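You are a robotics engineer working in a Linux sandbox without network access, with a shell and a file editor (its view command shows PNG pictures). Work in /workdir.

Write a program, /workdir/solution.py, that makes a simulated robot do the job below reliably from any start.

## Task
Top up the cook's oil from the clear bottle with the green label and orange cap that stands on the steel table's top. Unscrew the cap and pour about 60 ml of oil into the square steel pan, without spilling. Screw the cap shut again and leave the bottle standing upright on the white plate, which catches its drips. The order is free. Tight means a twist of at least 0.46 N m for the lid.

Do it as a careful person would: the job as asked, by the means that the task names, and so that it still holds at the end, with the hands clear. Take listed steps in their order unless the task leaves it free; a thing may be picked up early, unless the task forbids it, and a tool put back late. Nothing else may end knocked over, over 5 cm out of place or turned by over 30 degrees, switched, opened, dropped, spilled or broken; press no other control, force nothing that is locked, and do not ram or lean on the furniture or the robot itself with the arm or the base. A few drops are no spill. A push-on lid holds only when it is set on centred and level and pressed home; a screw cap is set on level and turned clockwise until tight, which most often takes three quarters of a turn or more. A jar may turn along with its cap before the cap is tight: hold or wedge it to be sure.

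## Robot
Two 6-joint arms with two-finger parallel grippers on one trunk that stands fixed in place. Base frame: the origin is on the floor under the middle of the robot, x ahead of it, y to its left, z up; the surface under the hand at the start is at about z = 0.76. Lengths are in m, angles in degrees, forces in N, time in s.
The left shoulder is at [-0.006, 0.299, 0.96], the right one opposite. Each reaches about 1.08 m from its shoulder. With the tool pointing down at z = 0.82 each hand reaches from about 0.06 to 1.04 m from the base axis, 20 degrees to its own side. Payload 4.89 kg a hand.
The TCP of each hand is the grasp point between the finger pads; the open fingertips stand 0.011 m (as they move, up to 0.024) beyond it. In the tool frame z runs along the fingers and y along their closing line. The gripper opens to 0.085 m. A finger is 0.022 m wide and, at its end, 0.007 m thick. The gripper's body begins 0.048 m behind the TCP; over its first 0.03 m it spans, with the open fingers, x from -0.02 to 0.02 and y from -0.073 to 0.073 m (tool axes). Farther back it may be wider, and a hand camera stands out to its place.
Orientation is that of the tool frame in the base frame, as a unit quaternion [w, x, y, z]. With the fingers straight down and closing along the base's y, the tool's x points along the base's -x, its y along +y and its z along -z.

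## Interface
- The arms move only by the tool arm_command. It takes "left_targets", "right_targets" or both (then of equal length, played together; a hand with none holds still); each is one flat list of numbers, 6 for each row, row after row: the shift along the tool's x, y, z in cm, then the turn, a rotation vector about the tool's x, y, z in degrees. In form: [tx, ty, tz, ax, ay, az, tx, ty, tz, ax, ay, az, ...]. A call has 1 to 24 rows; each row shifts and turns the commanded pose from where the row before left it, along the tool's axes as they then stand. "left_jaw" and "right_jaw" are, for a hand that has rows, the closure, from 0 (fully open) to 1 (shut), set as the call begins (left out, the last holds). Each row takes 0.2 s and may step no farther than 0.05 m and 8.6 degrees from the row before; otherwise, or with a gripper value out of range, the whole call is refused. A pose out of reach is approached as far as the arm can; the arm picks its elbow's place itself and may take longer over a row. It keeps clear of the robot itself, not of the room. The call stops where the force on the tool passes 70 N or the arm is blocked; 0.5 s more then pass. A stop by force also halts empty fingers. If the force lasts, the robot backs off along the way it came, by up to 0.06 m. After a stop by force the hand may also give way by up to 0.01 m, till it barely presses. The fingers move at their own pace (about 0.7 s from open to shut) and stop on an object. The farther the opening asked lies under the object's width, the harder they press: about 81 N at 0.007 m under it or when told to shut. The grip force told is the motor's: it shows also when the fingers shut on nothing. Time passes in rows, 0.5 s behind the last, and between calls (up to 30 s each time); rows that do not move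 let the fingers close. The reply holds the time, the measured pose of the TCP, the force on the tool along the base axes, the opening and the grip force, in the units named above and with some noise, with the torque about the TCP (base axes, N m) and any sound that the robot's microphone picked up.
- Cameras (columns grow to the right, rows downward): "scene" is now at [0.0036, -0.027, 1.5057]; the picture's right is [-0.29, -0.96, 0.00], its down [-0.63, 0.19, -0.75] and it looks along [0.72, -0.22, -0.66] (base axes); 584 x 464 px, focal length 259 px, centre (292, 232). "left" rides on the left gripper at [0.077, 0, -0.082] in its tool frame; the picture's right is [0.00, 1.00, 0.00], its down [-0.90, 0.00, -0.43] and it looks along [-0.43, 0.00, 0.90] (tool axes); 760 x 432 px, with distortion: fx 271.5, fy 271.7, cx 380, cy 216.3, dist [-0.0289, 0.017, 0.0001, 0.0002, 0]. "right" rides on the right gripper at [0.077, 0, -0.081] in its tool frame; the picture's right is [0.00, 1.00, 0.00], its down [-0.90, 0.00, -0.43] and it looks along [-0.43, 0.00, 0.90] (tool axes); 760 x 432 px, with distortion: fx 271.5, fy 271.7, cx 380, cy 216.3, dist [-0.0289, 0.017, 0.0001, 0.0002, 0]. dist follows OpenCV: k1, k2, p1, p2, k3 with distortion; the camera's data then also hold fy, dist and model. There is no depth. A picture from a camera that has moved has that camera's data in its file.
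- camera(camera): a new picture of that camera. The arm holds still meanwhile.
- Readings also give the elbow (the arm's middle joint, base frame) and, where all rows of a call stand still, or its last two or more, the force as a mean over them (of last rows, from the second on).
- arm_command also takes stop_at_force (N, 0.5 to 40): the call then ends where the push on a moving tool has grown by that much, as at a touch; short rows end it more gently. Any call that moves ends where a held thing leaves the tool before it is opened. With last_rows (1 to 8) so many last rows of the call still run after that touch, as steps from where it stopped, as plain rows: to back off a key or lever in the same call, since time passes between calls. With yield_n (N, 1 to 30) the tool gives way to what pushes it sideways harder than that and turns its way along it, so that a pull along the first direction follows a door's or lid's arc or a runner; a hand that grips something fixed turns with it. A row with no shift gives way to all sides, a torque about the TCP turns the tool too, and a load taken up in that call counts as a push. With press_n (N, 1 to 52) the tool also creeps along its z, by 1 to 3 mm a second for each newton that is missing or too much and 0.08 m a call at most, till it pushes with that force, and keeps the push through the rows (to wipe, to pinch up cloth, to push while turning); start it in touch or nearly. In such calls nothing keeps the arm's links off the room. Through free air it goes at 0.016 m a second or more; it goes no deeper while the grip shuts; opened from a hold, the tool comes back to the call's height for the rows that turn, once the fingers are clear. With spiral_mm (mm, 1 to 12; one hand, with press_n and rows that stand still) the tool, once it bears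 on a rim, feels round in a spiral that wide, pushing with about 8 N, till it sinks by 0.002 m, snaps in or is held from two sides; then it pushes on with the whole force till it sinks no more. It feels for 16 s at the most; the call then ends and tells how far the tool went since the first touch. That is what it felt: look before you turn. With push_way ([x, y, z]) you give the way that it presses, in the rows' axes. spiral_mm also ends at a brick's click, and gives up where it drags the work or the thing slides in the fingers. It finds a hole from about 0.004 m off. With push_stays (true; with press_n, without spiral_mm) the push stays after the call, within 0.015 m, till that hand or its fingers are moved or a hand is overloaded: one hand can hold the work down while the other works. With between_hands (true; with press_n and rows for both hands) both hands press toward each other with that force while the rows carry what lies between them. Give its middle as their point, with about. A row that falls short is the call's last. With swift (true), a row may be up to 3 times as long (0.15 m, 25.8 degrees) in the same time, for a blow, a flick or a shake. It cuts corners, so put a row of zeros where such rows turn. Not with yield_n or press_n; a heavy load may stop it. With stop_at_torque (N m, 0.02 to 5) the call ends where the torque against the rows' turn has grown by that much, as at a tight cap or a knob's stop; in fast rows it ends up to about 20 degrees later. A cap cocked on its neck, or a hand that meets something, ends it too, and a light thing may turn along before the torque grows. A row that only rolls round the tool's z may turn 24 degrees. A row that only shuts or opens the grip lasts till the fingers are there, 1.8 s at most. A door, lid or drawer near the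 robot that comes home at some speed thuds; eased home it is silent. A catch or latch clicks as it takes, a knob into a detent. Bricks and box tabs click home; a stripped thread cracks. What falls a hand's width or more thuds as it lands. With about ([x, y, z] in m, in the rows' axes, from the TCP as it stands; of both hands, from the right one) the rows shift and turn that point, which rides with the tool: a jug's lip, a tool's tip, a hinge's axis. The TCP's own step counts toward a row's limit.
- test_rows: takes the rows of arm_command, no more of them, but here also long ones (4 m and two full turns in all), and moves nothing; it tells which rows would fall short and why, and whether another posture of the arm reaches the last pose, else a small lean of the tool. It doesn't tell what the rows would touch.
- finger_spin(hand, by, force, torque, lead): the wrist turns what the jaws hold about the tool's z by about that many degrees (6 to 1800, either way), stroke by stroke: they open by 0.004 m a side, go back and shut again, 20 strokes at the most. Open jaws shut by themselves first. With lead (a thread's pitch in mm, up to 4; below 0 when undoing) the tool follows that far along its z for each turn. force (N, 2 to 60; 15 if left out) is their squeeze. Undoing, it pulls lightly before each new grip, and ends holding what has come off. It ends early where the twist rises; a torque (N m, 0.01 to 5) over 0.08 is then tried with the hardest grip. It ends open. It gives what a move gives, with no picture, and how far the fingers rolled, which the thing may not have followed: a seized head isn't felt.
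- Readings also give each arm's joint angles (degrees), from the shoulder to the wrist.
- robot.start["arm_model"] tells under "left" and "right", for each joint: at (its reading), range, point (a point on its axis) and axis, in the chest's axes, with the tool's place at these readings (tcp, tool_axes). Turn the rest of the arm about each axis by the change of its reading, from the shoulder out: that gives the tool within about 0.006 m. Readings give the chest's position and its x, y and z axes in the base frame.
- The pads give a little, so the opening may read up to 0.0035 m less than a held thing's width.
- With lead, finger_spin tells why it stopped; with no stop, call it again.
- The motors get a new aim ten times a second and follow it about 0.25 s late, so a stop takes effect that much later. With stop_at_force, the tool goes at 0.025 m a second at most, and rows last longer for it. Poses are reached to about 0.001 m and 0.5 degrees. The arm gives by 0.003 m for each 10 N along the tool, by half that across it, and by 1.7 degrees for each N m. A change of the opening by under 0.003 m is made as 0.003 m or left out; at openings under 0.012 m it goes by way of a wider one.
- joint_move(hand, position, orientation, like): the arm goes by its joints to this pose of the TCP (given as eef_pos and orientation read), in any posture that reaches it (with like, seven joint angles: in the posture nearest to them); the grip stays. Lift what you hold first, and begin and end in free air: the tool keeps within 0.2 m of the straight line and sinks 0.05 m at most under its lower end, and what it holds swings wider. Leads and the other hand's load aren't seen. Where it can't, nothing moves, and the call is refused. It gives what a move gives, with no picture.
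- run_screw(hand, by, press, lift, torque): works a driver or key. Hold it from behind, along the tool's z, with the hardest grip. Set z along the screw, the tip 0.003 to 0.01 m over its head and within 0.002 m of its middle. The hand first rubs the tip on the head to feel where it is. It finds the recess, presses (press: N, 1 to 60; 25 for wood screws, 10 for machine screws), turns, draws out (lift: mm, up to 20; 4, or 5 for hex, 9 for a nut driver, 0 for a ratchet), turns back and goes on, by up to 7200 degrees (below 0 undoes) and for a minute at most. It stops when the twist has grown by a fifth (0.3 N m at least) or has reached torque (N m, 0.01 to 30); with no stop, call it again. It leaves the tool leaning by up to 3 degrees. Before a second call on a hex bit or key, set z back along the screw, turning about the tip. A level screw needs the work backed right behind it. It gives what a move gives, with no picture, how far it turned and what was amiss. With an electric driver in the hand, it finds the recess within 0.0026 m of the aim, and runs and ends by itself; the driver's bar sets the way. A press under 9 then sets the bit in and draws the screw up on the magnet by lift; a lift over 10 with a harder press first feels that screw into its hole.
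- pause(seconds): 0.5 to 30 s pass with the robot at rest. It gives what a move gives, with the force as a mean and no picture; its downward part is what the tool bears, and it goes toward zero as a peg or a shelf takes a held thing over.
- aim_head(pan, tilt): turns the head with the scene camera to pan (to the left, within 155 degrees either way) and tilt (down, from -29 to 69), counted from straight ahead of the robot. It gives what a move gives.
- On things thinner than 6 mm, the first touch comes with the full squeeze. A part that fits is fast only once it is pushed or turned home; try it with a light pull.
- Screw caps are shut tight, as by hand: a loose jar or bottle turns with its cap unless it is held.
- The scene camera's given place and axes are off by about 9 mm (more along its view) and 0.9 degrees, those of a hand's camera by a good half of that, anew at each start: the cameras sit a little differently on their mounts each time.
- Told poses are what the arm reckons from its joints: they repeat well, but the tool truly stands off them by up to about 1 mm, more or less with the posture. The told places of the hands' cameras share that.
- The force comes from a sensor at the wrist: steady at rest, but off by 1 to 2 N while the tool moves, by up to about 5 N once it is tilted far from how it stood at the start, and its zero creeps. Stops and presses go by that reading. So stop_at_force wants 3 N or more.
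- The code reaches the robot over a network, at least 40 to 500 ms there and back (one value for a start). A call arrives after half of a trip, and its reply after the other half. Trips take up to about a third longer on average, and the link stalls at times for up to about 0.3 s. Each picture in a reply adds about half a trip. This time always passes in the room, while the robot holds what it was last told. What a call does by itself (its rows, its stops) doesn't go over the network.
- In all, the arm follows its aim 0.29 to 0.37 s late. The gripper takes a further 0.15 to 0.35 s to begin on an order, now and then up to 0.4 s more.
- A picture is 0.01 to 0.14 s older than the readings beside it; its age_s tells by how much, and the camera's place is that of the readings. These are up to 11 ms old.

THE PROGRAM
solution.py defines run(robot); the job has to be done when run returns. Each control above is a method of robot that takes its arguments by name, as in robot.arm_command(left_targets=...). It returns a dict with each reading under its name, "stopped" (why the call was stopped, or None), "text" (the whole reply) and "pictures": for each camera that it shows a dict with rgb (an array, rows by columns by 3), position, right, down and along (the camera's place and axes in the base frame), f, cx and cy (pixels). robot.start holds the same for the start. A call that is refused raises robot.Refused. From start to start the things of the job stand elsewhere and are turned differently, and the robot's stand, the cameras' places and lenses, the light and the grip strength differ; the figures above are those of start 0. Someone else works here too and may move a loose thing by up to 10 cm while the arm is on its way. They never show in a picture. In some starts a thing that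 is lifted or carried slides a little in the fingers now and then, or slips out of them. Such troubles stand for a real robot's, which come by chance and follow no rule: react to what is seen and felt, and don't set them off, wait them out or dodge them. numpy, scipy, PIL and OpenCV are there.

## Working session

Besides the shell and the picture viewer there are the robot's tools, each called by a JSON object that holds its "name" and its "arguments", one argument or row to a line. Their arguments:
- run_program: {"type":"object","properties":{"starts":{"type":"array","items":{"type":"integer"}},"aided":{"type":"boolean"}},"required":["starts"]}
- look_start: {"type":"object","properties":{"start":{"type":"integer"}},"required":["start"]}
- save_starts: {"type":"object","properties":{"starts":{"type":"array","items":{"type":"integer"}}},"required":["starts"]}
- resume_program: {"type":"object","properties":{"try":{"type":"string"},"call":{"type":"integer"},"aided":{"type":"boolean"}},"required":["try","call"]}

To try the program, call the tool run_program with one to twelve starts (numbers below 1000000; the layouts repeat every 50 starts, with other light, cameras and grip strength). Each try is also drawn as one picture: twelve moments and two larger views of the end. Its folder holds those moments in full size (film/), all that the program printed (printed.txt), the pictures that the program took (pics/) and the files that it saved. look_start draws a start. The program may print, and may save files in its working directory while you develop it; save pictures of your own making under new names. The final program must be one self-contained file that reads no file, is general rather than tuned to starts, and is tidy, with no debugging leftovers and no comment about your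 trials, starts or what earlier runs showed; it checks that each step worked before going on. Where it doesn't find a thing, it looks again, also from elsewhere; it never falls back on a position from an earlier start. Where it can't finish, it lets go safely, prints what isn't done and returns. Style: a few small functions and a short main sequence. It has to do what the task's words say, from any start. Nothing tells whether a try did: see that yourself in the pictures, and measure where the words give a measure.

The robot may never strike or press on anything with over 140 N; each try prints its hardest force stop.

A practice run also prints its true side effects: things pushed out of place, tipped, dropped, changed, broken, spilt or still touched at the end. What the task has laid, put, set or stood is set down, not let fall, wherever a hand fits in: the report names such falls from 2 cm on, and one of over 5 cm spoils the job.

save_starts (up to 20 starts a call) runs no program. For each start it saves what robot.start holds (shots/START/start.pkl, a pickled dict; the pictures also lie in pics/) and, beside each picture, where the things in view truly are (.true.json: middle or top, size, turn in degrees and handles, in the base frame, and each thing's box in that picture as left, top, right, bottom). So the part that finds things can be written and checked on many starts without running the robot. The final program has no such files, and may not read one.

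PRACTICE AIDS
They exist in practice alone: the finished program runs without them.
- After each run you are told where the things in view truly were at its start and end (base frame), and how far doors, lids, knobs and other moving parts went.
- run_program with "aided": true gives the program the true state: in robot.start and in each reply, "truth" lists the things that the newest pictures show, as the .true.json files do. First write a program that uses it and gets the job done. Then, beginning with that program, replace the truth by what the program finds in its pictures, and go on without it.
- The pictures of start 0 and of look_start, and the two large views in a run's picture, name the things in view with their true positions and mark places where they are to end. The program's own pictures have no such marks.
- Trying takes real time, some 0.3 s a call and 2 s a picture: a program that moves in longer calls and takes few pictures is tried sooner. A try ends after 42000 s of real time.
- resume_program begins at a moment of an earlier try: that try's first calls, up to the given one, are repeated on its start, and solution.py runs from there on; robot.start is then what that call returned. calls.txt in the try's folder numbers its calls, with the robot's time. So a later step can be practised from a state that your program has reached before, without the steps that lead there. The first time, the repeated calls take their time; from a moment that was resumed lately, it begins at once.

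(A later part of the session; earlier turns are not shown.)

```bash
cd /workdir; cat src/c_arm.py src/d_job.py
```

```text
# ---------------------------------------------------------------- moving

def tool(azimuth, pitch=90.0, camera_up=False):
    """Tool axes for fingers that point that way and that far down, closing horizontally."""
    spin = Rotation.from_euler("ZYZ", [azimuth, 90 + pitch, 180 * camera_up], degrees=True)
    return spin.as_matrix()


def at(place, height):
    return np.array([place[0], place[1], TABLE + height])


class Rig:
    """The robot with its newest readings."""

    def __init__(self, robot):
        self.robot, self.now = robot, robot.start
        self.left, self.right = Arm(self, "left"), Arm(self, "right")

    def call(self, control, **arguments):
        self.now = getattr(self.robot, control)(**arguments)
        return self.now

    def look(self, camera):
        return View(self.robot.camera(camera=camera)["pictures"][camera])


class Arm:
    """One arm: its kinematics and its moves."""

    FLIPPED = np.array([0, 40, 0, 100, 50, -85, 0.0])   # wrist over a level hand

    def __init__(self, rig, name):
        self.rig, self.name, self.side = rig, name, 1 if name == "left" else -1
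        model, chest = rig.now["arm_model"][name], np.array(rig.now["chest position"])
        self.home, self.limits = np.array(model["at"]), np.array(model["range"])
        self.points, self.axes = np.array(model["point"]) + chest, np.array(model["axis"])
        self.tip, self.tip_axes = np.array(model["tcp"]) + chest, np.array(model["tool_axes"]).T
        self.base = self.points[0, :2]

    def read(self, what):
        return np.array(self.rig.now[f"{self.name}_{what}"])

    def pose(self):
        return self.read("eef_pos"), Rotation.from_quat(np.roll(self.read("orientation"), -1)).as_matrix()

    def look(self):
        return self.rig.look(self.name)

    def bearing(self, place):
        return np.degrees(np.arctan2(*(place[:2] - self.base)[::-1]))

    def solve(self, position, axes, joints):
        """Joint angles near the given ones for that pose, with room to spare; or None."""
        for _ in range(40):
            turns = Rotation.from_rotvec(self.axes * np.radians(joints - self.home)[:, None]).as_matrix()
            spin, shift, points, ways = np.eye(3), np.zeros(3), [], []
            for point, axis, turn in zip(self.points, self.axes, turns):
                points.append(spin @ point + shift)
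                ways.append(spin @ axis)
                spin, shift = spin @ turn, shift + spin @ (point - turn @ point)
            tip = spin @ self.tip + shift
            error = np.r_[position - tip, Rotation.from_matrix(axes @ (spin @ self.tip_axes).T).as_rotvec()]
            if np.abs(error).max() < 0.001:
                return joints if 14 < joints[3] < 150 and 20 < abs(joints[5]) < 160 else None
            jacobian = np.hstack([np.cross(ways, tip - points), ways]).T
            step = jacobian.T @ np.linalg.solve(jacobian @ jacobian.T + 1e-4 * np.eye(6), error)
            joints = np.clip(joints + np.degrees(step) * min(1, 0.4 / np.abs(step).max()), *self.limits.T)
        return None

    def reaches(self, positions, axes, flipped=False):
        return all(self.solve(p, axes, self.FLIPPED if flipped else self.home) is not None for p in positions)

    def follow(self, poses, step=0.04, turn=8.0, **options):
        """Go through the poses in straight lines; tell why it stopped short, if it did."""
        rows, (here, facing) = [], self.pose()
        for position, axes in poses:
            swing = Rotation.from_matrix(facing.T @ axes).as_rotvec()
            count = int(max(np.linalg.norm(position - here) / step, np.degrees(np.linalg.norm(swing)) / turn)) + 1
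            for k in range(count):
                now = facing @ Rotation.from_rotvec(swing * k / count).as_matrix()
                rows.append(np.r_[now.T @ (position - here) * 100, np.degrees(swing)] / count)
            here, facing = position, axes
        for part in np.array_split(rows, (len(rows) + 23) // 24):
            reply = self.rig.call("arm_command", **{f"{self.name}_targets": part.ravel().tolist()}, **options)
            if reply["stopped"]:
                return reply["stopped"]
        return "it fell short" if np.linalg.norm(self.pose()[0] - here) > 0.008 else None

    def move(self, position=None, axes=None, **options):
        here, facing = self.pose()
        return self.follow([(here if position is None else position, facing if axes is None else axes)], **options)

    def go(self, position=None, axes=None, **options):
        """A move that has to arrive."""
        stopped = self.move(position, axes, **options)
        if stopped:
            raise Trouble(f"the {self.name} arm stopped: {stopped}")

    def travel(self, poses, **options):
        stopped = self.follow(poses, **options)
        if stopped:
            raise Trouble(f"the {self.name} arm stopped: {stopped}")

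    def shift(self, by, **options):
        self.go(self.pose()[0] + by, **options)

    def swing(self, position, axes, flipped):
        """Go by the joints, into the one or the other posture of the wrist."""
        joints = self.solve(position, axes, self.FLIPPED if flipped else self.home)
        like = self.FLIPPED if flipped else self.home
        self.rig.call("joint_move", hand=self.name, position=position.tolist(),
                      orientation=np.roll(Rotation.from_matrix(axes).as_quat(), 1).tolist(),
                      like=(like if joints is None else joints).tolist())

    def jaw(self, closure):
        """Set the fingers and return their opening."""
        self.rig.call("arm_command", **{f"{self.name}_targets": [0.0] * 18, f"{self.name}_jaw": closure})
        return self.read("gripper_width")

    def weigh(self, seconds=0.5):
        """The downward force on the hand."""
        self.rig.call("pause", seconds=seconds)
        return -self.read("mean force")[2]

    def park(self):
        """Up and out of the other arm's way, fingers down."""
        here = self.pose()[0]
        place = np.array([0.45, 0.3 * self.side, TABLE + 0.5])
        if here[2] < TABLE + 0.4:
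            self.move(here + (TABLE + 0.42 - here[2]) * UP + 0.04 * np.r_[self.base - here[:2], 0])
        if self.read("joint angles")[5] < 0:
            self.swing(place, tool(0), flipped=False)
        else:
            self.go(place, tool(0))


# ---------------------------------------------------------------- planning

CAP_HOLD = 0.268            # where the fingers meet the cap
BODY_HOLD = 0.125           # and the body
POUR_HEIGHT = 0.19          # of the hand that pours


class Scene:
    """Where the things are and where the table is free."""

    def __init__(self, rig):
        self.rig = rig
        self.survey([View(picture) for picture in rig.now["pictures"].values()])

    def survey(self, views):
        for x, y, pitch in ((0.42, 0.2, 75), (0.5, 0.2, 58), (0.3, 0.3, 90), (0.65, 0.35, 70)):
            for arm in (self.rig.left, self.rig.right):
                arm.go(np.array([x, y * arm.side, TABLE + 0.51]), tool(0, pitch))
                views.append(arm.look())
            if len(views) > 5:
                self.bottle, self.pan, self.plate = find_bottle(views), find(pan_score, views), find(plate_score, views)
                if not any(thing is None for thing in (self.bottle, self.pan, self.plate)):
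                    self.clearance = clearance_map(views, self.bottle)
                    return
        raise Trouble("the bottle, the pan and the plate were not all found")

    def survey_anew(self):
        self.rig.left.park()
        self.rig.right.park()
        self.survey([self.rig.look("scene"), self.rig.left.look(), self.rig.right.look()])

    def room(self, places):
        """The free radius round these places."""
        rows, columns = np.moveaxis(np.round((places - [MAP_X[0, 0], MAP_Y[0, 0]]) / CELL).astype(int), -1, 0)
        return self.clearance[np.clip(rows, 0, MAP_X.shape[0] - 1), np.clip(columns, 0, MAP_X.shape[1] - 1)]

    def route(self, arm, start, goal):
        """A corner on the best way for the bottle, and how high to carry it."""
        corners = np.dstack([MAP_X, MAP_Y])[::5, ::5].reshape(-1, 1, 2)
        reach = max(np.linalg.norm(start - arm.base), np.linalg.norm(goal - arm.base), 0.7)
        corners = corners[np.linalg.norm(corners[:, 0] - arm.base, axis=1) < reach]
        share = np.linspace(0, 1, 25)[:, None]
        ways = np.concatenate([start + share * (corners - start), corners + share * (goal - corners)], axis=1)
        steps = np.linalg.norm(np.gradient(ways, axis=1), axis=2)
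        from_pan = np.linalg.norm(ways - self.pan, axis=2) - PAN_RADIUS
        room = np.where(np.linalg.norm(ways - self.plate, axis=2) < 0.12, 0.06, self.room(ways))
        cost = steps * (1 + 100 * np.maximum(0.08 - room, 0) + 1000 * np.maximum(0.075 - from_pan, 0))
        best = cost.sum(axis=1).argmin()
        lift = 0.13 if from_pan[best].min() < 0.06 else 0.08 if room[best].min() < 0.05 else 0.04
        return corners[best, 0], lift


def choose_work_spot(scene, holder, capper):
    """A free place between pan and plate that both hands reach, and the holder's heading there."""
    places = np.dstack([MAP_X, MAP_Y])[::4, ::4].reshape(-1, 2)
    from_middle = np.linalg.norm(places - (scene.pan + scene.plate) / 2, axis=1)
    room = np.minimum.reduce([scene.room(places), np.linalg.norm(places - scene.plate, axis=1) - PLATE_RADIUS,
                              np.linalg.norm(places - scene.pan, axis=1) - PAN_RADIUS - 0.03])
    fit = (room > 0.06) & (from_middle < 0.35) & (np.linalg.norm(places - capper.base, axis=1) < 0.78)
    cost = from_middle - 4 * np.minimum(room, 0.11)
    for spot in places[fit][np.argsort(cost[fit])]:
        if not capper.reaches([at(spot, CAP_HOLD + 0.12)], tool(capper.bearing(spot))):
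            continue
        for heading in -holder.side * np.array([45, 60, 30, 75]):
            axes = tool(heading, 0, True)
            back = at(spot, BODY_HOLD) - 0.14 * axes[:, 2]
            if holder.reaches([at(spot, BODY_HOLD), back, back + 0.3 * UP], axes, flipped=True):
                return spot, heading
    raise Trouble("there is no free place that both hands reach")


# ---------------------------------------------------------------- carrying the bottle by its cap

def cap_grasp(arm, place, pitch):
    axes = tool(arm.bearing(place), pitch)
    return at(place, CAP_HOLD) - 0.013 * axes[2, 2] ** 2 * axes[:, 2], axes


def choose_carrier(rig, start, goal):
    """The arm that reaches the cap at both places with the steepest hand, and that pitch."""
    arms = sorted((rig.left, rig.right), key=lambda arm: max(np.linalg.norm(p - arm.base) for p in (start, goal)))
    for pitch in (90, 70, 55, 40, 30, 20):
        for arm in arms:
            grasps = [cap_grasp(arm, place, pitch) for place in (start, goal)]
            if all(arm.reaches([tip, tip + 0.08 * UP, tip - 0.1 * axes[:, 2]], axes) for tip, axes in grasps):
                return arm, pitch
    raise Trouble("the bottle is out of reach")


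def cap_near(view, place):
    return next((cap for cap in find_caps(view) if np.linalg.norm(cap - place) < 0.15), None)


def sight_cap(arm, place, pitch):
    """The cap's place, or None. A steep hand looks from two sides, so that the camera's offset drops out."""
    tip, axes = cap_grasp(arm, place, pitch)
    seen = []
    for rolls in ((0,), (-90,), (0, 90)) if pitch > 60 else ((0,),):
        arm.travel([(tip - 0.075 * axes[:, 2], axes @ about_up(roll)) for roll in rolls])
        seen.append(cap_near(arm.look(), place))
        if seen[-1] is None or np.linalg.norm(seen[-1] - place) > 0.025:
            break
    arm.go(axes=axes)
    print("sight", *seen)
    return np.mean(seen[1:], axis=0) if len(seen) == 3 and seen[-1] is not None and np.ptp(seen, axis=0).max() < 0.025 else seen[-1]


def grip_cap(arm, scene, pitch):
    """Look at the cap from near and close the hand on it; tell whether that worked."""
    tip, axes = cap_grasp(arm, scene.bottle, pitch)
    arm.go(tip - 0.1 * axes[:, 2] + 0.08 * (np.cos(np.radians(pitch)) * -axes[:, 2] + UP * (pitch < 60)), axes)
    for look in (lambda: cap_near(arm.look(), scene.bottle), lambda: sight_cap(arm, scene.bottle, pitch)):
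        seen = look()
        if seen is None:
            arm.shift(-0.05 * axes[:, 2])
            scene.survey_anew()
            return False
        moved, scene.bottle = np.linalg.norm(seen - scene.bottle), seen
        if moved > 0.02:
            return False
    tip, axes = cap_grasp(arm, scene.bottle, pitch)
    arm.go(tip - 0.05 * axes[:, 2], axes, step=0.02)
    if not arm.move(tip, step=0.005, stop_at_force=5) and 0.031 < arm.jaw(1.0) < 0.041:
        return True
    arm.jaw(0.0)
    arm.shift(-0.08 * axes[:, 2])
    return False


def take_by_cap(rig, scene, goal):
    """Close a hand on the cap; return that arm and its pitch."""
    for _ in range(6):
        arm, pitch = choose_carrier(rig, scene.bottle, goal)
        (rig.left if arm is rig.right else rig.right).park()
        if grip_cap(arm, scene, pitch):
            return arm, pitch
    raise Trouble("the cap could not be grasped")


def set_down(arm, height):
    """Lower the bottle till it is borne, as it should be with the hand at that height."""
    x, y, _ = arm.pose()[0]
    stopped = arm.move(np.array([x, y, height - 0.015]), step=0.003, stop_at_force=4)
    print("set down", arm.pose()[0][2] - height, stopped)
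    if not stopped:
        raise Trouble("nothing bears the bottle")


def carry(rig, scene, goal, floor=0.0):
    arm, pitch = take_by_cap(rig, scene, goal)
    corner, lift = scene.route(arm, scene.bottle, goal)
    arm.shift(lift * UP, step=0.015)
    print("weight", arm.weigh(), "lift", lift, arm.name, pitch)
    arm.look()
    grasps = [cap_grasp(arm, place, pitch) for place in (corner, goal)]
    arm.travel([(tip + lift * UP, axes) for tip, axes in grasps], step=0.02, turn=4)
    arm.look()
    set_down(arm, grasps[1][0][2] + floor)
    arm.jaw(0.0)
    arm.shift(-0.08 * grasps[1][1][:, 2], step=0.02)
    arm.look()
    scene.bottle = goal


# ---------------------------------------------------------------- the cap

def hold_bottle(scene, holder, capper, heading):
    """The capper turns the bottle's flat sides to the holder, which then takes the body."""
    axes = tool(heading, 0, True)
    back = at(scene.bottle, BODY_HOLD) - 0.14 * axes[:, 2]
    capper.park()
    holder.park()
    holder.swing(back + 0.3 * UP, axes, flipped=True)
    holder.go(back, step=0.025)
    if not any(grip_cap(capper, scene, 90) for _ in range(3)):
        raise Trouble("the cap could not be grasped")
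    tip = capper.pose()[0]
    holder.go(at(scene.bottle, BODY_HOLD) - 0.14 * axes[:, 2], axes)
    for _ in range(4):
        from_afar = holder.look()
        turn = bottle_turn(from_afar, scene.bottle)
        print("turn", turn, heading)
        if turn is None:
            raise Trouble("the label was not seen")
        off = (heading - turn + 45) % 90 - 45
        if abs(off) < 2.5:
            break
        capper.go(tip, about_up(off) @ capper.pose()[1], turn=4)
    holder.go(at(scene.bottle, BODY_HOLD) - 0.07 * axes[:, 2], axes, step=0.02)
    holder.go(at(scene.bottle, BODY_HOLD), axes, step=0.005, stop_at_force=8)
    grip_body(holder)
    return from_afar


def grip_body(holder):
    """Close on the thin bottle by steps, only as hard as it needs."""
    for closure in (0.12, 0.16, 0.2, 0.24):
        width = holder.jaw(closure)
        print("body", closure, width, holder.read("grip_force"))
        if holder.read("grip_force") > 24:
            return


def sight_ring(capper, seat):
    """Where the neck's ring shows from a little over and beside the cap's seat."""
    tip, axes = seat
    capper.go(tip + 0.05 * UP - 0.025 * axes[:, 0], axes, step=0.02)
    return find_ring(capper.look(), tip[:2])


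def unscrew(capper):
    for _ in range(3):
        reply = capper.rig.call("finger_spin", hand=capper.name, by=-720, force=40, torque=1.5, lead=-3)
        print("unscrew", reply["stopped"], reply["fingers rolled"])
        if "come off" in (reply["stopped"] or ""):
            seat = capper.pose()
            capper.shift(0.05 * UP, step=0.01)
            return seat, sight_ring(capper, seat)
    raise Trouble("the cap did not come off")


def screw_on(capper, seat, ring):
    tip, axes = seat
    capper.go(tip + 0.07 * UP, tool(capper.bearing(tip)))
    capper.go(tip + 0.07 * UP, axes)
    now = sight_ring(capper, seat)
    print("ring", ring, now)
    tip = tip + np.r_[now - ring, 0]
    capper.travel([(tip + 0.04 * UP, axes), (tip + 0.015 * UP, axes)], step=0.02)
    print("seat", capper.move(tip - 0.012 * UP, step=0.002, stop_at_force=4), capper.pose()[0] - tip)
    reply = capper.rig.call("finger_spin", hand=capper.name, by=900, force=30, torque=0.7, lead=3)
    print("screw", reply["stopped"], reply["fingers rolled"], capper.pose()[0] - tip)
    capper.jaw(0.0)
    capper.shift(0.07 * UP)
    capper.look()
```

```bash
cd /workdir; cat src/e_pour.py src/f_main.py src/z_dev.py; cat x_table.py src/x_table.py 2>/dev/null
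```

```text
# ---------------------------------------------------------------- pouring

DOSE = 60.0                 # ml
ML_PER_M = 18000.0          # what the lying bottle loses as its oil sinks


def near_wall(height, across):
    """Points of the held bottle's wall on the camera's side, in the tool's frame."""
    half = np.interp(height, *PROFILE)
    depth = half * np.maximum(1 - np.abs(across / half) ** SQUARENESS, 0) ** (1 / SQUARENESS)
    return np.dstack([height - BODY_HOLD, across, -depth])


def label_edge(view, tip, axes):
    """The point of the near wall at which the label's upper edge shows."""
    wall = near_wall(*np.meshgrid(LABEL_TOP + np.arange(-0.022, 0.018, 0.0002), np.linspace(-0.015, 0.015, 61),
                                  indexing="ij"))
    red, green, _ = cv2.split(view.sample(view.rgb.astype(np.float32), tip + wall @ axes.T))
    greenness = cv2.GaussianBlur((green - red) / (green + red + 20), (0, 0), 3).mean(axis=1)
    return wall[np.gradient(greenness).argmin(), 30]


def wall_offset(views, tip, axes):
    """How much farther the wall is from the camera than reckoned: two rays meet at the label's edge."""
    eyes = np.array([(view.position - tip) @ axes for view in views])
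    rays = np.array([label_edge(view, tip, axes) for view in views]) - eyes
    lengths = np.linalg.solve((rays * [[1], [-1]])[:, ::2].T, (eyes[1] - eyes[0])[::2])
    offset = (eyes[0] + lengths[0] * rays[0])[2] + HALF_WIDTH
    print("offset", offset)
    return offset if abs(offset) < 0.013 else 0.0


def oil_level(view, tip, axes):
    """How high the oil stands over the hand in the lying bottle, from its edge on the near wall; or None."""
    height, across = np.meshgrid(np.arange(0.142, 0.205, 0.001), np.arange(-0.026, 0.026, 0.0001), indexing="ij")
    wall = near_wall(height, across) @ axes.T
    red, green, blue = cv2.split(view.sample(view.rgb.astype(np.float32), tip + wall))
    amber = np.clip((red - green) / (red + green + 10), 0, 1) + np.clip((red - blue) / (red + blue + 10), 0, 1) / 2
    levels, edges = np.arange(-0.02, 0.03, 0.00005), []
    for slope in np.linspace(-0.03, 0.03, 9):
        above = wall[..., 2] + slope * (height - height.mean())
        count, total = (np.convolve(np.histogram(above, levels, weights=w)[0], np.ones(20), "same")
                        for w in (None, amber))
        mean = np.where(count > 400, total / np.maximum(count, 1), np.nan)
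        step = np.nan_to_num(mean[:-20] - mean[20:])
        edges.append((step.max(), levels[step.argmax() + 10]))
    contrast, level = max(edges)
    print(f"   level {level * 1000:.2f} contrast {contrast:.2f} tilt {np.degrees(np.arccos(axes[2, 0])):.2f}")
    return level if contrast > 0.075 else None


def pour_pose(holder, pan, heading, tilt):
    """The hand's pose with the bottle leaning that far, its lip over the pan."""
    level = tool(heading, 0, True)
    toward = holder.side * level[:, 1]
    lean = np.radians(tilt)
    lip = MOUTH_RADIUS * np.cos(lean) + (MOUTH - BODY_HOLD) * np.sin(lean)
    axes = Rotation.from_rotvec(lean * np.cross(UP, toward)).as_matrix() @ level
    return at(pan, POUR_HEIGHT) - (lip + 0.012 if tilt else 0.2) * toward, axes


class Meter:
    """Doses the oil by watching it sink in the bottle; the bottle's weight is the safeguard."""

    def __init__(self, holder, pose, offset):
        self.holder, self.pose, self.offset = holder, pose, offset
        self.tilt = self.weight = None

    def read(self, tilt):
        """The oil in the bottle at that tilt, in ml from no zero in particular; or None."""
        if tilt != self.tilt:
            self.holder.go(*self.pose(tilt), turn=3)
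        self.tilt, self.weight = tilt, self.holder.weigh()
        tip, axes = self.holder.pose()
        level = oil_level(self.holder.look(), tip + self.offset * axes[:, 2], axes)
        return None if level is None else level * ML_PER_M

    def lean_till_it_runs(self):
        """Return the last few tilts before the oil ran, with their readings."""
        marks, weights = [], []
        for tilt in np.arange(76, 89, 0.8):
            oil = self.read(tilt)
            weights.append(self.weight)
            self.lightest = np.median(weights[:5]) - 1.0
            if self.weight < self.lightest:
                break
            if oil is not None:
                if len(marks) >= 4 and oil < np.mean(marks[-4:], axis=0)[1] - 12:
                    return np.array(marks[-5:-1])
                marks.append((tilt, oil))
        raise Trouble("the oil was not seen to run")

    def drain(self, tilt, goal):
        """Keep a thin stream running till the reading is about to reach the goal; return the last tilt."""
        last, then = None, None
        while tilt < 92 and self.weight > self.lightest:
            oil, now = self.read(tilt), self.holder.rig.now["t"]
            if oil is None:
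                break
            if last is not None:
                flow = max(last - oil, 0) / (now - then)
                print(f"   to go {oil - goal:.1f} flow {flow:.1f} felt {(self.lightest + 1 - self.weight) / 0.009:.0f}")
                if oil - min(flow, 6) * 1.3 < goal:
                    break
                tilt += 0.5 * (flow < 2.5)
            last, then = oil, now
        return tilt

    def dose(self):
        """Pour, measure at the marked tilts, and add what is missing; return the ml poured."""
        marks = self.lean_till_it_runs()
        tilt, goal = self.tilt, marks[:, 1].mean() - DOSE + 3
        for _ in range(3):
            tilt = self.drain(tilt, goal)
            self.holder.go(*self.pose(marks[0, 0] - 2))
            losses = [full - oil for mark, full in marks if (oil := self.read(mark)) is not None]
            if not losses:
                raise Trouble("the oil's level was not seen")
            poured = np.mean(losses)
            print("POURED", poured, np.array(losses))
            if poured > DOSE - 7:
                break
            goal = marks[:, 1].mean() - DOSE if _ == 0 else goal - (DOSE - poured)
        return poured


def pour(scene, holder, capper, from_afar):
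    spot, level = holder.pose()
    offset = wall_offset([from_afar, holder.look()], spot, level)
    eye = scene.pan + 0.17 * (capper.base - scene.pan) / np.linalg.norm(capper.base - scene.pan)
    capper.go(axes=tool(capper.bearing(eye)))
    capper.go(at(eye, 0.42), tool(capper.bearing(eye), 70))
    pan = find(pan_score, [capper.look()], scene.pan)
    scene.pan = pan
    pan = dev_pan(pan, spot, holder)
    for heading in -holder.side * np.array([30, 20, 45, 10, 60, 0]):
        if all(holder.reaches([p], a, True) for p, a in (pour_pose(holder, pan, heading, t) for t in (0, 85))):
            break
    print("pan", pan, heading)
    upright = pour_pose(holder, pan, heading, 0)
    holder.shift((POUR_HEIGHT - BODY_HOLD) * UP, step=0.015)
    corner = at(scene.route(holder, spot[:2], upright[0][:2])[0], POUR_HEIGHT)
    holder.travel([(corner, level), upright], step=0.02, turn=4)
    holder.look()
    print("pan again", find(pan_score, [capper.look()], scene.pan))
    pose = lambda tilt: pour_pose(holder, pan, heading, tilt)
    holder.travel([pose(45), pose(60), pose(72)], step=0.01, turn=4)
    print("pan again", find(pan_score, [capper.look()], scene.pan))
    Meter(holder, pose, offset).dose()
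    holder.travel([pose(60), pose(45), pose(0)], step=0.01, turn=4)
    holder.look()
    holder.travel([(corner, level), (at(spot, POUR_HEIGHT), level)], step=0.02, turn=4)
    set_down(holder, spot[2])
    holder.look()
    holder.jaw(0.0)
    holder.go(spot, level)
    grip_body(holder)
    holder.look()


# ---------------------------------------------------------------- the job

def run(robot):
    rig = Rig(robot)
    scene = Scene(rig)
    holder, capper = (rig.right, rig.left) if scene.plate[1] < scene.pan[1] else (rig.left, rig.right)
    spot, heading = choose_work_spot(scene, holder, capper)
    print("scene", scene.bottle, scene.pan, scene.plate, spot, heading)
    carry(rig, scene, spot)
    from_afar = hold_bottle(scene, holder, capper, heading)
    seat, ring = unscrew(capper)
    pour(scene, holder, capper, from_afar)
    screw_on(capper, seat, ring)
    holder.jaw(0.0)
    holder.shift(-0.14 * holder.pose()[1][:, 2], step=0.02)
    capper.park()
    holder.park()
    views = []
    for arm in (holder, capper):
        arm.go(np.array([scene.plate[0] - 0.2, 0.25 * arm.side, TABLE + 0.5]), tool(0, 80))
        views.append(arm.look())
    scene.plate = find(plate_score, views, scene.plate)
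    print("plate", scene.plate)
    carry(rig, scene, scene.plate, PLATE_FLOOR)
    rig.left.park()
    rig.right.park()


import pickle as _pk, sys as _sys, traceback as _tb
np.set_printoptions(precision=4, suppress=True, linewidth=170)
_shots, _log = [], open('log.txt', 'w')
_real_run = run
def print(*a):
    _log.write(' '.join(map(str, a)) + '\n'); _log.flush()
def dev_pan(pan, spot, holder): return pan
class _Spy:
    def __init__(s, r): s.r, s.start, s.Refused, s.now, s.n = r, r.start, r.Refused, r.start, 0; s.seen = {}
    def __getattr__(s, name):
        def f(**k):
            r = getattr(s.r, name)(**k); s.n += 1
            fr, who = _sys._getframe(1), []
            while fr and len(who) < 7:
                if fr.f_code.co_name not in ('call', 'look', 'follow', 'move', 'go', 'shift', 'travel', '<listcomp>', '<lambda>', '<genexpr>'): who.append(fr.f_code.co_name)
                if fr.f_code.co_name == 'run': break
                fr = fr.f_back
            who = '<'.join(who[:3])
            if name == 'camera':
                c = k['camera']; p = dict(r['pictures'][c]); p['rgb'] = cv2.imencode('.png', p['rgb'])[1]
                T = [t for t in r.get('truth', []) if t['name'] in ('vegetable oil bottle', 'square steel pan', 'used plate') or t['name'] == 'lid' and t['size'][0] < 0.05]
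                _shots.append((who, c, p, T, {a: b for a, b in s.now.items() if a not in ('pictures', 'truth', 'text', 'arm_model')}, s.n))
                print(f"  #{s.n} cam {c} {who} [{len(_shots)-1}]", *[(t['name'][-6:], t['centre'], t.get('yaw'), t.get('tilt')) for t in T])
            else:
                s.now = r; h = k.get('hand') or ('left' if 'left_targets' in k else 'right' if 'right_targets' in k else None)
                odd = [l for l in r['text'].split('\n') if not l.startswith(('t:', 'left_', 'right_', 'left joints allow', 'right joints allow', 'chest', 'head pan', 'stopped'))]
                if h: print(f"  #{s.n} {r['t']} {name[:3]} {h[0]} {who}", r[h + '_eef_pos'], 'F', r[h + '_force'], 'w', r[h + '_gripper_width'], r[h + '_grip_force'], (r['stopped'] or '')[:110], odd or '')
                else: print(f"  #{s.n} {r['t']} {name} {who}", r.get('left_mean force'), r.get('right_mean force'), odd or '')
            for t in r.get('truth', []) if name == 'camera' else []:
                if t['name'] == 'vegetable oil bottle' or t['name'] == 'lid' and t['size'][0] < 0.05:
                    for h in ('left', 'right'):
                        if 0.02 < s.now[h + '_gripper_width'] < 0.08 and (s.now[h + '_gripper_width'] < 0.05) == (t['name'] == 'lid'):
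                            rel = (t['centre'] - np.array(s.now[h + '_eef_pos'])) @ Rotation.from_quat(np.roll(s.now[h + '_orientation'], -1)).as_matrix()
                            o = s.seen.setdefault(h, rel)
                            if np.linalg.norm(o - rel) > 0.0035: print('  SLID', h, t['name'], o, rel); s.seen[h] = rel
            if name == 'finger_spin': s.seen.pop(k['hand'], None)
            for h in ('left', 'right'):
                if h + '_jaw' in k: s.seen.pop(h, None)
            for t in r.get('truth', []):
                if t['name'] in ('square steel pan', 'used plate'):
                    o = s.seen.setdefault(t['name'], t['centre'])
                    if np.linalg.norm(np.subtract(o, t['centre'])) > 0.004: print('  MOVED', t['name'], o, t['centre']); s.seen[t['name']] = t['centre']
            return r
        return f
def run(robot):
    try:
        _real_run(_Spy(robot))
    except Exception:
        print(_tb.format_exc()); _sys.stdout.write('FAILED ' + _tb.format_exc()[-200:])
    finally:
        _pk.dump(_shots, open('shots.pkl', 'wb'))
def dev_pan(pan, spot, holder): return spot[:2]
```

```bash
cd /workdir; cat h2.py; echo ------; cat g7.py; echo ------; cat h4.py; echo -----; cat g8.py; echo ----; cat dev.py mont.py
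```

```text
from dev import *
from mont import mont
exec(open('final.py').read())
import itertools,time
def pose(now,h): return np.array(now[h+'_eef_pos']),Rotation.from_quat(np.roll(now[h+'_orientation'],-1)).as_matrix()
PAD_EDGES = (((0.008, 0, 0.011), (-0.007, 0, 0.011), (0, -1, 0)),
             ((-0.011, 0, 0.007), (-0.011, 0, -0.025), (0, -1, 0)),
             ((0.011, 0.0013, 0.008), (0.011, 0.0013, -0.025), (0, 1, 0)),
             ((-0.011, 0.0005, -0.0265), (-0.011, 0.003, -0.0265), (0, 0, -1)))
def mount_error(view, tip, axes, opening, gray=None):
    gray = np.log(view.rgb.mean(axis=2, dtype=np.float32) + 10) if gray is None else gray
    edge = np.vstack([np.linspace(a, b, n) for (a, b, _),n in zip(PAD_EDGES,(12,12,12,3))]) + [0, opening / 2, 0]
    light = np.repeat([e[2] for e in PAD_EDGES], (12,12,12,3), axis=0)
    edge, light = (np.vstack([p, p * [1, -1, 1]]) for p in (edge, light))
    best = np.zeros(3)
    for step, count in ((0.0015, 12), (0.0005, 5), (0.00015, 4)):
        errors = best + step * np.array(list(itertools.product(range(-count, count + 1), repeat=3)))
        smooth = cv2.GaussianBlur(gray, (0, 0), 0.5 + 1000 * step)
        bright, dark = (view.sample(smooth, tip + (edge + side * (0.0004 + step / 2) * light - errors[:, None]) @ axes.T) for side in (1, -1))
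        score = np.tanh(2 * (bright - dark)).mean(axis=1)
        best = errors[score.argmax()]
    return best, score.max()
def draw(v,t,a,e,w):
    o=cv2.resize(bgr((255*(v.rgb/255.)**0.6).astype(np.uint8)),None,fx=2,fy=2,interpolation=cv2.INTER_CUBIC)
    for sg in (1,-1):
        for p,q,_ in PAD_EDGES:
            P=(v.project(t+((np.array([p,q])+[0,w/2,0])*[1,sg,1]-e)@a.T)+0.5)*2-0.5
            cv2.line(o,tuple((P[0]*16).astype(int)),tuple((P[1]*16).astype(int)),(0,0,255),1,cv2.LINE_AA,4)
    return o[480:820,380:1140]
if __name__=='__main__':
    E={};ims=[]
    for s in range(30):
        S=start(s)
        for h in ('left','right'):
            v=View(S['pictures'][h]); t,a=pose(S,h); t0=time.time(); e,sc=mount_error(v,t,a,S[h+'_gripper_width']); E[s,h]=e
            print(s,h,np.round(e*1000,1),'%.2f'%sc,end='\n' if h=='right' else '   ')
            if s in (2,6,11,4,12,20): ims.append(draw(v,t,a,e,S[h+'_gripper_width']))
    A=np.array(list(E.values()))*1000; print(A.mean(0),A.std(0),time.time()-t0)
    mont(ims,'v/m.png',2,1)
    for s in (2,4,6,7,9,11,12,13):
        L=loadshots(f'data/r12/{s}.pkl')
        for h in ('left','right'):
            X=[x for x in L if x[1]==h and x[4][h+'_gripper_width']>0.084][:7]
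            R=np.array([mount_error(View(x[2]),*pose(x[4],h),x[4][h+'_gripper_width'])[0] for x in X])
            print(s,h,np.round(E[s,h]*1000,1),np.round(np.median(R,0)*1000,1),np.round(R.std(0)*1000,1))
------
from h2 import *
import os,sys
RUNS=[('r11/5',204),('r11/10',255),('r11/3',285),('r10/0',66),('r10/1',68),('r10/3',73),('r10/5',56),('r10/8',83),('r12/2',90),('r12/4',0),('r12/6',44),('r12/7',68),('r12/9',72),('r12/11',74),('r12/13',57)]
def mount(L,h):
    X=[x for x in L if x[1]==h and x[4][h+'_gripper_width']>0.084][:3]
    V=[View(x[2]) for x in X]; P=[pose(x[4],h) for x in X]
    gray=np.mean([np.log(v.rgb.mean(axis=2,dtype=np.float32)+10) for v in V],axis=0)
    e,sc=mount_error(V[0],*P[0],X[0][4][h+'_gripper_width'],gray)
    return (V[0].position-P[0][0])@P[0][1]+e, V[0].axes@P[0][1], e, sc
def mounted(x,h,m):
    v=View(x[2]); t,a=pose(x[4],h); v.position=t+a@m[0]; v.axes=m[1]@a.T; return v,t,a
from g6 import edge_points
if __name__=='__main__':
  out=[]
  for f,true in RUNS:
    L=loadshots(f'data/{f}.pkl'); h='left' if f[4:] in ('5','8') else 'right'
    m=mount(L,h); R=[]
    for x in L:
        if not x[0].startswith(('gauge','read<')): continue
        v,t,a=mounted(x,h,m)
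        if a[2,0]>0.3: continue
        got=[]; print=lambda s:got.append(s)
        import h2; h2.print=print
        lv=h2.oil_level(v,t,a); w=got[0].split(); lv=float(w[1])/1000; con=float(w[3])
        P=edge_points(v,t,a,lv); Q=P[(P[:,2]>0.05)&(P[:,0]<0.2)&(P[:,0]>0.141)]
        c=least_squares(lambda c:(Q[:,1]-c[0]-c[1]*(Q[:,0]-0.173))*1000,[lv,0],loss='cauchy',f_scale=0.15).x if len(Q)>10 else (np.nan,np.nan)
        b=[t_ for t_ in x[3] if 'bottle' in t_['name']]
        rel=(b[0]['centre']-t)@a if b else np.full(3,np.nan)
        R.append((np.degrees(np.arccos(a[2,0])),np.degrees(a[2,2]),lv*1000,con,c[0]*1000,np.degrees(c[1]),x[4]['t'],*rel*1000,P,x[0]))
    out.append((f,true,m[2],m[3],R))
  pickle.dump(out,open('data/lv2.pkl','wb'))
------
from g7 import *
import builtins; P=builtins.print
CAP_TOP=0.276
def fit_edges(view, image, points, ways, freedoms, reach):
    shift, step = np.zeros(3), reach / 10
    for count in (10, 5, 4):
        shifts = shift + step * np.array(list(itertools.product(range(-count, count + 1), repeat=len(freedoms)))) @ freedoms
        smooth = cv2.GaussianBlur(image, (0, 0), 0.5 + 1000 * step)
        high, low = (view.sample(smooth, points + shifts[:, None] + side * (0.0004 + step / 2) * ways) for side in (1, -1))
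        score = np.tanh(high - low).mean(axis=1)
        shift, step = shifts[score.argmax()], step / 3.3
    return shift, score.max()
def fit_cap(view, place, R=0.018):
    red, green, blue = cv2.split(view.rgb.astype(np.float32))
    orange = np.minimum(red - green, 1.5*(green - blue)) / (red + 40) * 8
    for reach in (0.02, 0.004):
        away = place - view.position[:2]
        spread = np.pi - np.arccos(R / np.linalg.norm(away))
        angles = np.arctan2(*away[::-1]) + np.linspace(-spread, spread, 21)
        out = np.column_stack([np.cos(angles), np.sin(angles), 0 * angles])
        sides = np.repeat(out[[0, -1]], 8, axis=0)
        rim = out if view.position[2] > TABLE + CAP_TOP else -out
        points = at(place, CAP_TOP) + np.vstack([R * rim, R * sides - np.tile(np.linspace(0.003, 0.016, 8), 2)[:, None] * UP])
        ways = -np.vstack([(rim + UP) / 1.414, sides])
        shift, score = fit_edges(view, orange, points, ways, np.eye(3)[:2], reach)
        place = place + shift[:2]
    return place, score
if __name__=='__main__':
  A={}; ims=[]; rng=np.random.default_rng(0)
  for f,_ in RUNS[3:]+[('r12/12',0)]:
    L=loadshots(f'data/{f}.pkl'); M={h:mount(L,h) for h in ('left','right')}; s=''
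    for x in L[:22]:
        if not x[0].startswith(('sight_cap','grip_cap')): continue
        h=x[1]; v,t,a=mounted(x,h,M[h]); b=[t_ for t_ in x[3] if 'bottle' in t_['name'] or t_['name']=='lid']
        if not b: continue
        c=np.array(b[-1]['centre'][:2]); got,sc=fit_cap(v,c+rng.normal(0,0.005,2)); pitch=round(np.degrees(np.arcsin(-a[2,2])),-1)
        e=(got-c)*1000; d=c-v.position[:2]; d/=np.linalg.norm(d)
        e=np.array([e@d,e@[-d[1],d[0]]])
        s+=f' {x[0][0]}{pitch:.0f}[{e[0]:.1f},{e[1]:.1f}]{sc:.1f}'; A.setdefault((x[0][0],float(pitch)),[]).append(e)
        if x[0][0]=='s' and f in ('r10/1','r12/6','r10/5','r12/12'):
            p=v.project(at(c,0.267)).astype(int); o=cv2.resize(bgr(v.rgb)[p[1]-55:p[1]+55,p[0]-55:p[0]+55],None,fx=3,fy=3,interpolation=cv2.INTER_CUBIC)
            for z in (0.276,0.258):
                an=np.linspace(0,6.283,40); q=v.project(at(c,z)+0.018*np.c_[np.cos(an),np.sin(an),0*an])-p+55
                cv2.polylines(o,[(q*3+1).astype(np.int32)],True,(255,0,0),1)
            ims.append(o)
    P(f,s)
  for k,v in sorted(A.items()): P(k,len(v),np.mean(v,0),np.std(v,0))
  mont(ims[:15],'v/m.png',5,1)
-----
import pickle,numpy as np
from scipy.optimize import least_squares
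exec(open('final.py').read())
D=pickle.load(open('data/lv2.pkl','rb'))
sets=[]
for f,true,e,sc,R in D:
    if f in ('r12/4','r10/3','r12/6'): continue
    R=[r for r in R if r[3]>0.12]; l0=np.median([r[2] for r in R[:4]]); onset=86.4-0.4*l0
    pre=[]
    for r in R:
        if r[0]>onset-0.7: break
        if r[0]>onset-6.5 and (not pre or pre[-1][0]!=r[0]): pre.append((r[0],r[2],r[7]))
    n={'r11/5':1,'r11/10':1,'r11/3':1,'r12/13':3}.get(f,4 if f.startswith('r12') else 1)
    sets.append((f,true,np.array(pre),np.array([(r[0],r[2],r[7]) for r in R[-n:]])))
height, y, z = np.meshgrid(np.arange(0.001, MOUTH, 0.002), *2 * [np.arange(-0.043, 0.044, 0.002)], indexing="ij")
def geo(ins):
    H,Y=height[ins]-BODY_HOLD,y[ins]
    return lambda A:np.array([np.clip((l/1000-H*np.cos(np.radians(t))-Y*np.sin(np.radians(t)))/0.002+0.5,0,1).sum()*0.008 for t,l,_ in A])
def report(name,V):
    print(name); E=[]
    for f,true,pre,post in sets:
        a,b=V(pre),V(post); E.append(a.mean()-b.mean()-true)
        print(f'   {f:7} {true:4} err {E[-1]:5.1f} drift {np.polyfit(pre[:,0],a,1)[0]:5.1f} V {a.mean():.0f} l {pre[:,1].mean():.1f}',np.round(a-a.mean()))
report('real',geo(np.abs(y)**3.2+np.abs(z)**3.2<np.interp(height,*PROFILE)**3.2))
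report('cyl',geo((np.hypot(y,z)<0.0405)&(height<0.25)))
def poly(c): return lambda A:c[0]*A[:,1]-c[1]*A[:,1]**2+(A[:,0]-80)*c[2]*(A[:,1]-c[3])
def res(c):
    V=poly(c); return np.concatenate([np.r_[(V(pre).mean()-V(post).mean()-true)*min(1,80/true)*(1.5 if len(post)>1 else 1),V(pre)-V(pre).mean()] for f,true,pre,post in sets])
c=least_squares(res,[21,0.135,0.5,9]).x; print(c); report('poly',poly(c))
def cyl(c):
    def V(A):
        d=np.clip((A[:,1,None]/1000-(np.linspace(-.125,.125,50)+c[1])*np.cos(np.radians(A[:,0,None])))/c[0],-1,1)
        return 0.25*c[0]**2*1e6*np.mean(np.arccos(-d)+d*np.sqrt(1-d*d),axis=1)
    return V
def res2(c):
    V=cyl(c); return np.concatenate([np.r_[(V(pre).mean()-V(post).mean()-true)*min(1,80/true)*(1.5 if len(post)>1 else 1),V(pre)-V(pre).mean()] for f,true,pre,post in sets])
c=least_squares(res2,[0.041,0],x_scale=0.001).x; print(c); report('fit',cyl([0.0425,-0.005]))
on={'r12/13':78.6,'r10/0':80.3,'r10/8':80.5,'r10/1':80.8,'r11/10':80.9,'r11/5':81.2,'r12/2':81.5,'r10/5':81.7,'r12/7':82.2,'r12/9':82.5,'r12/11':85.1,'r11/3':84.4}
X=np.array([(cyl([0.0425,-0.005])(pre).mean(),on[f]) for f,_,pre,_ in sets]); p=np.polyfit(*X.T,1); print(p,1/p[0],X[:,1]-np.polyval(p,X[:,0]))
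----
import numpy as np,cv2,pickle,json,glob
np.set_printoptions(precision=4,suppress=True,linewidth=170)
def loadshots(f):
    L=pickle.load(open(f,'rb'))
    for r in L: r[2]['rgb']=cv2.imdecode(r[2]['rgb'],1)
    return L
def start(s): return pickle.load(open(f'/workdir/shots/{s}/start.pkl','rb'))
def truth(s):
    T={}
    for c in ['scene','left','right']:
        for t in json.load(open(f'/workdir/shots/{s}/pics/000_{c}.true.json'))['things']: T.setdefault(t['name'],t)
    return {k:np.array(T[n]['centre']+[T[n]['yaw']]) for k,n in (('bottle','vegetable oil bottle'),('pan','square steel pan'),('plate','used plate'))}
def bgr(a): return np.ascontiguousarray(a[...,::-1])
import sys,cv2,numpy as np
def mont(files,out,cols=3,scale=1.0):
    ims=[cv2.imread(f) if isinstance(f,str) else f for f in files]
    ims=[cv2.resize(i,None,fx=scale,fy=scale,interpolation=cv2.INTER_AREA if scale<1 else cv2.INTER_CUBIC) for i in ims]
    h=max(i.shape[0] for i in ims);w=max(i.shape[1] for i in ims)
    rows=(len(ims)+cols-1)//cols
    M=np.zeros((rows*h,cols*w,3),np.uint8)
    for k,i in enumerate(ims):
        M[k//cols*h:k//cols*h+i.shape[0],k%cols*w:k%cols*w+i.shape[1]]=i
    cv2.imwrite(out,M)
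if __name__=='__main__':
    mont(sys.argv[4:],sys.argv[1],int(sys.argv[2]),float(sys.argv[3]))
```

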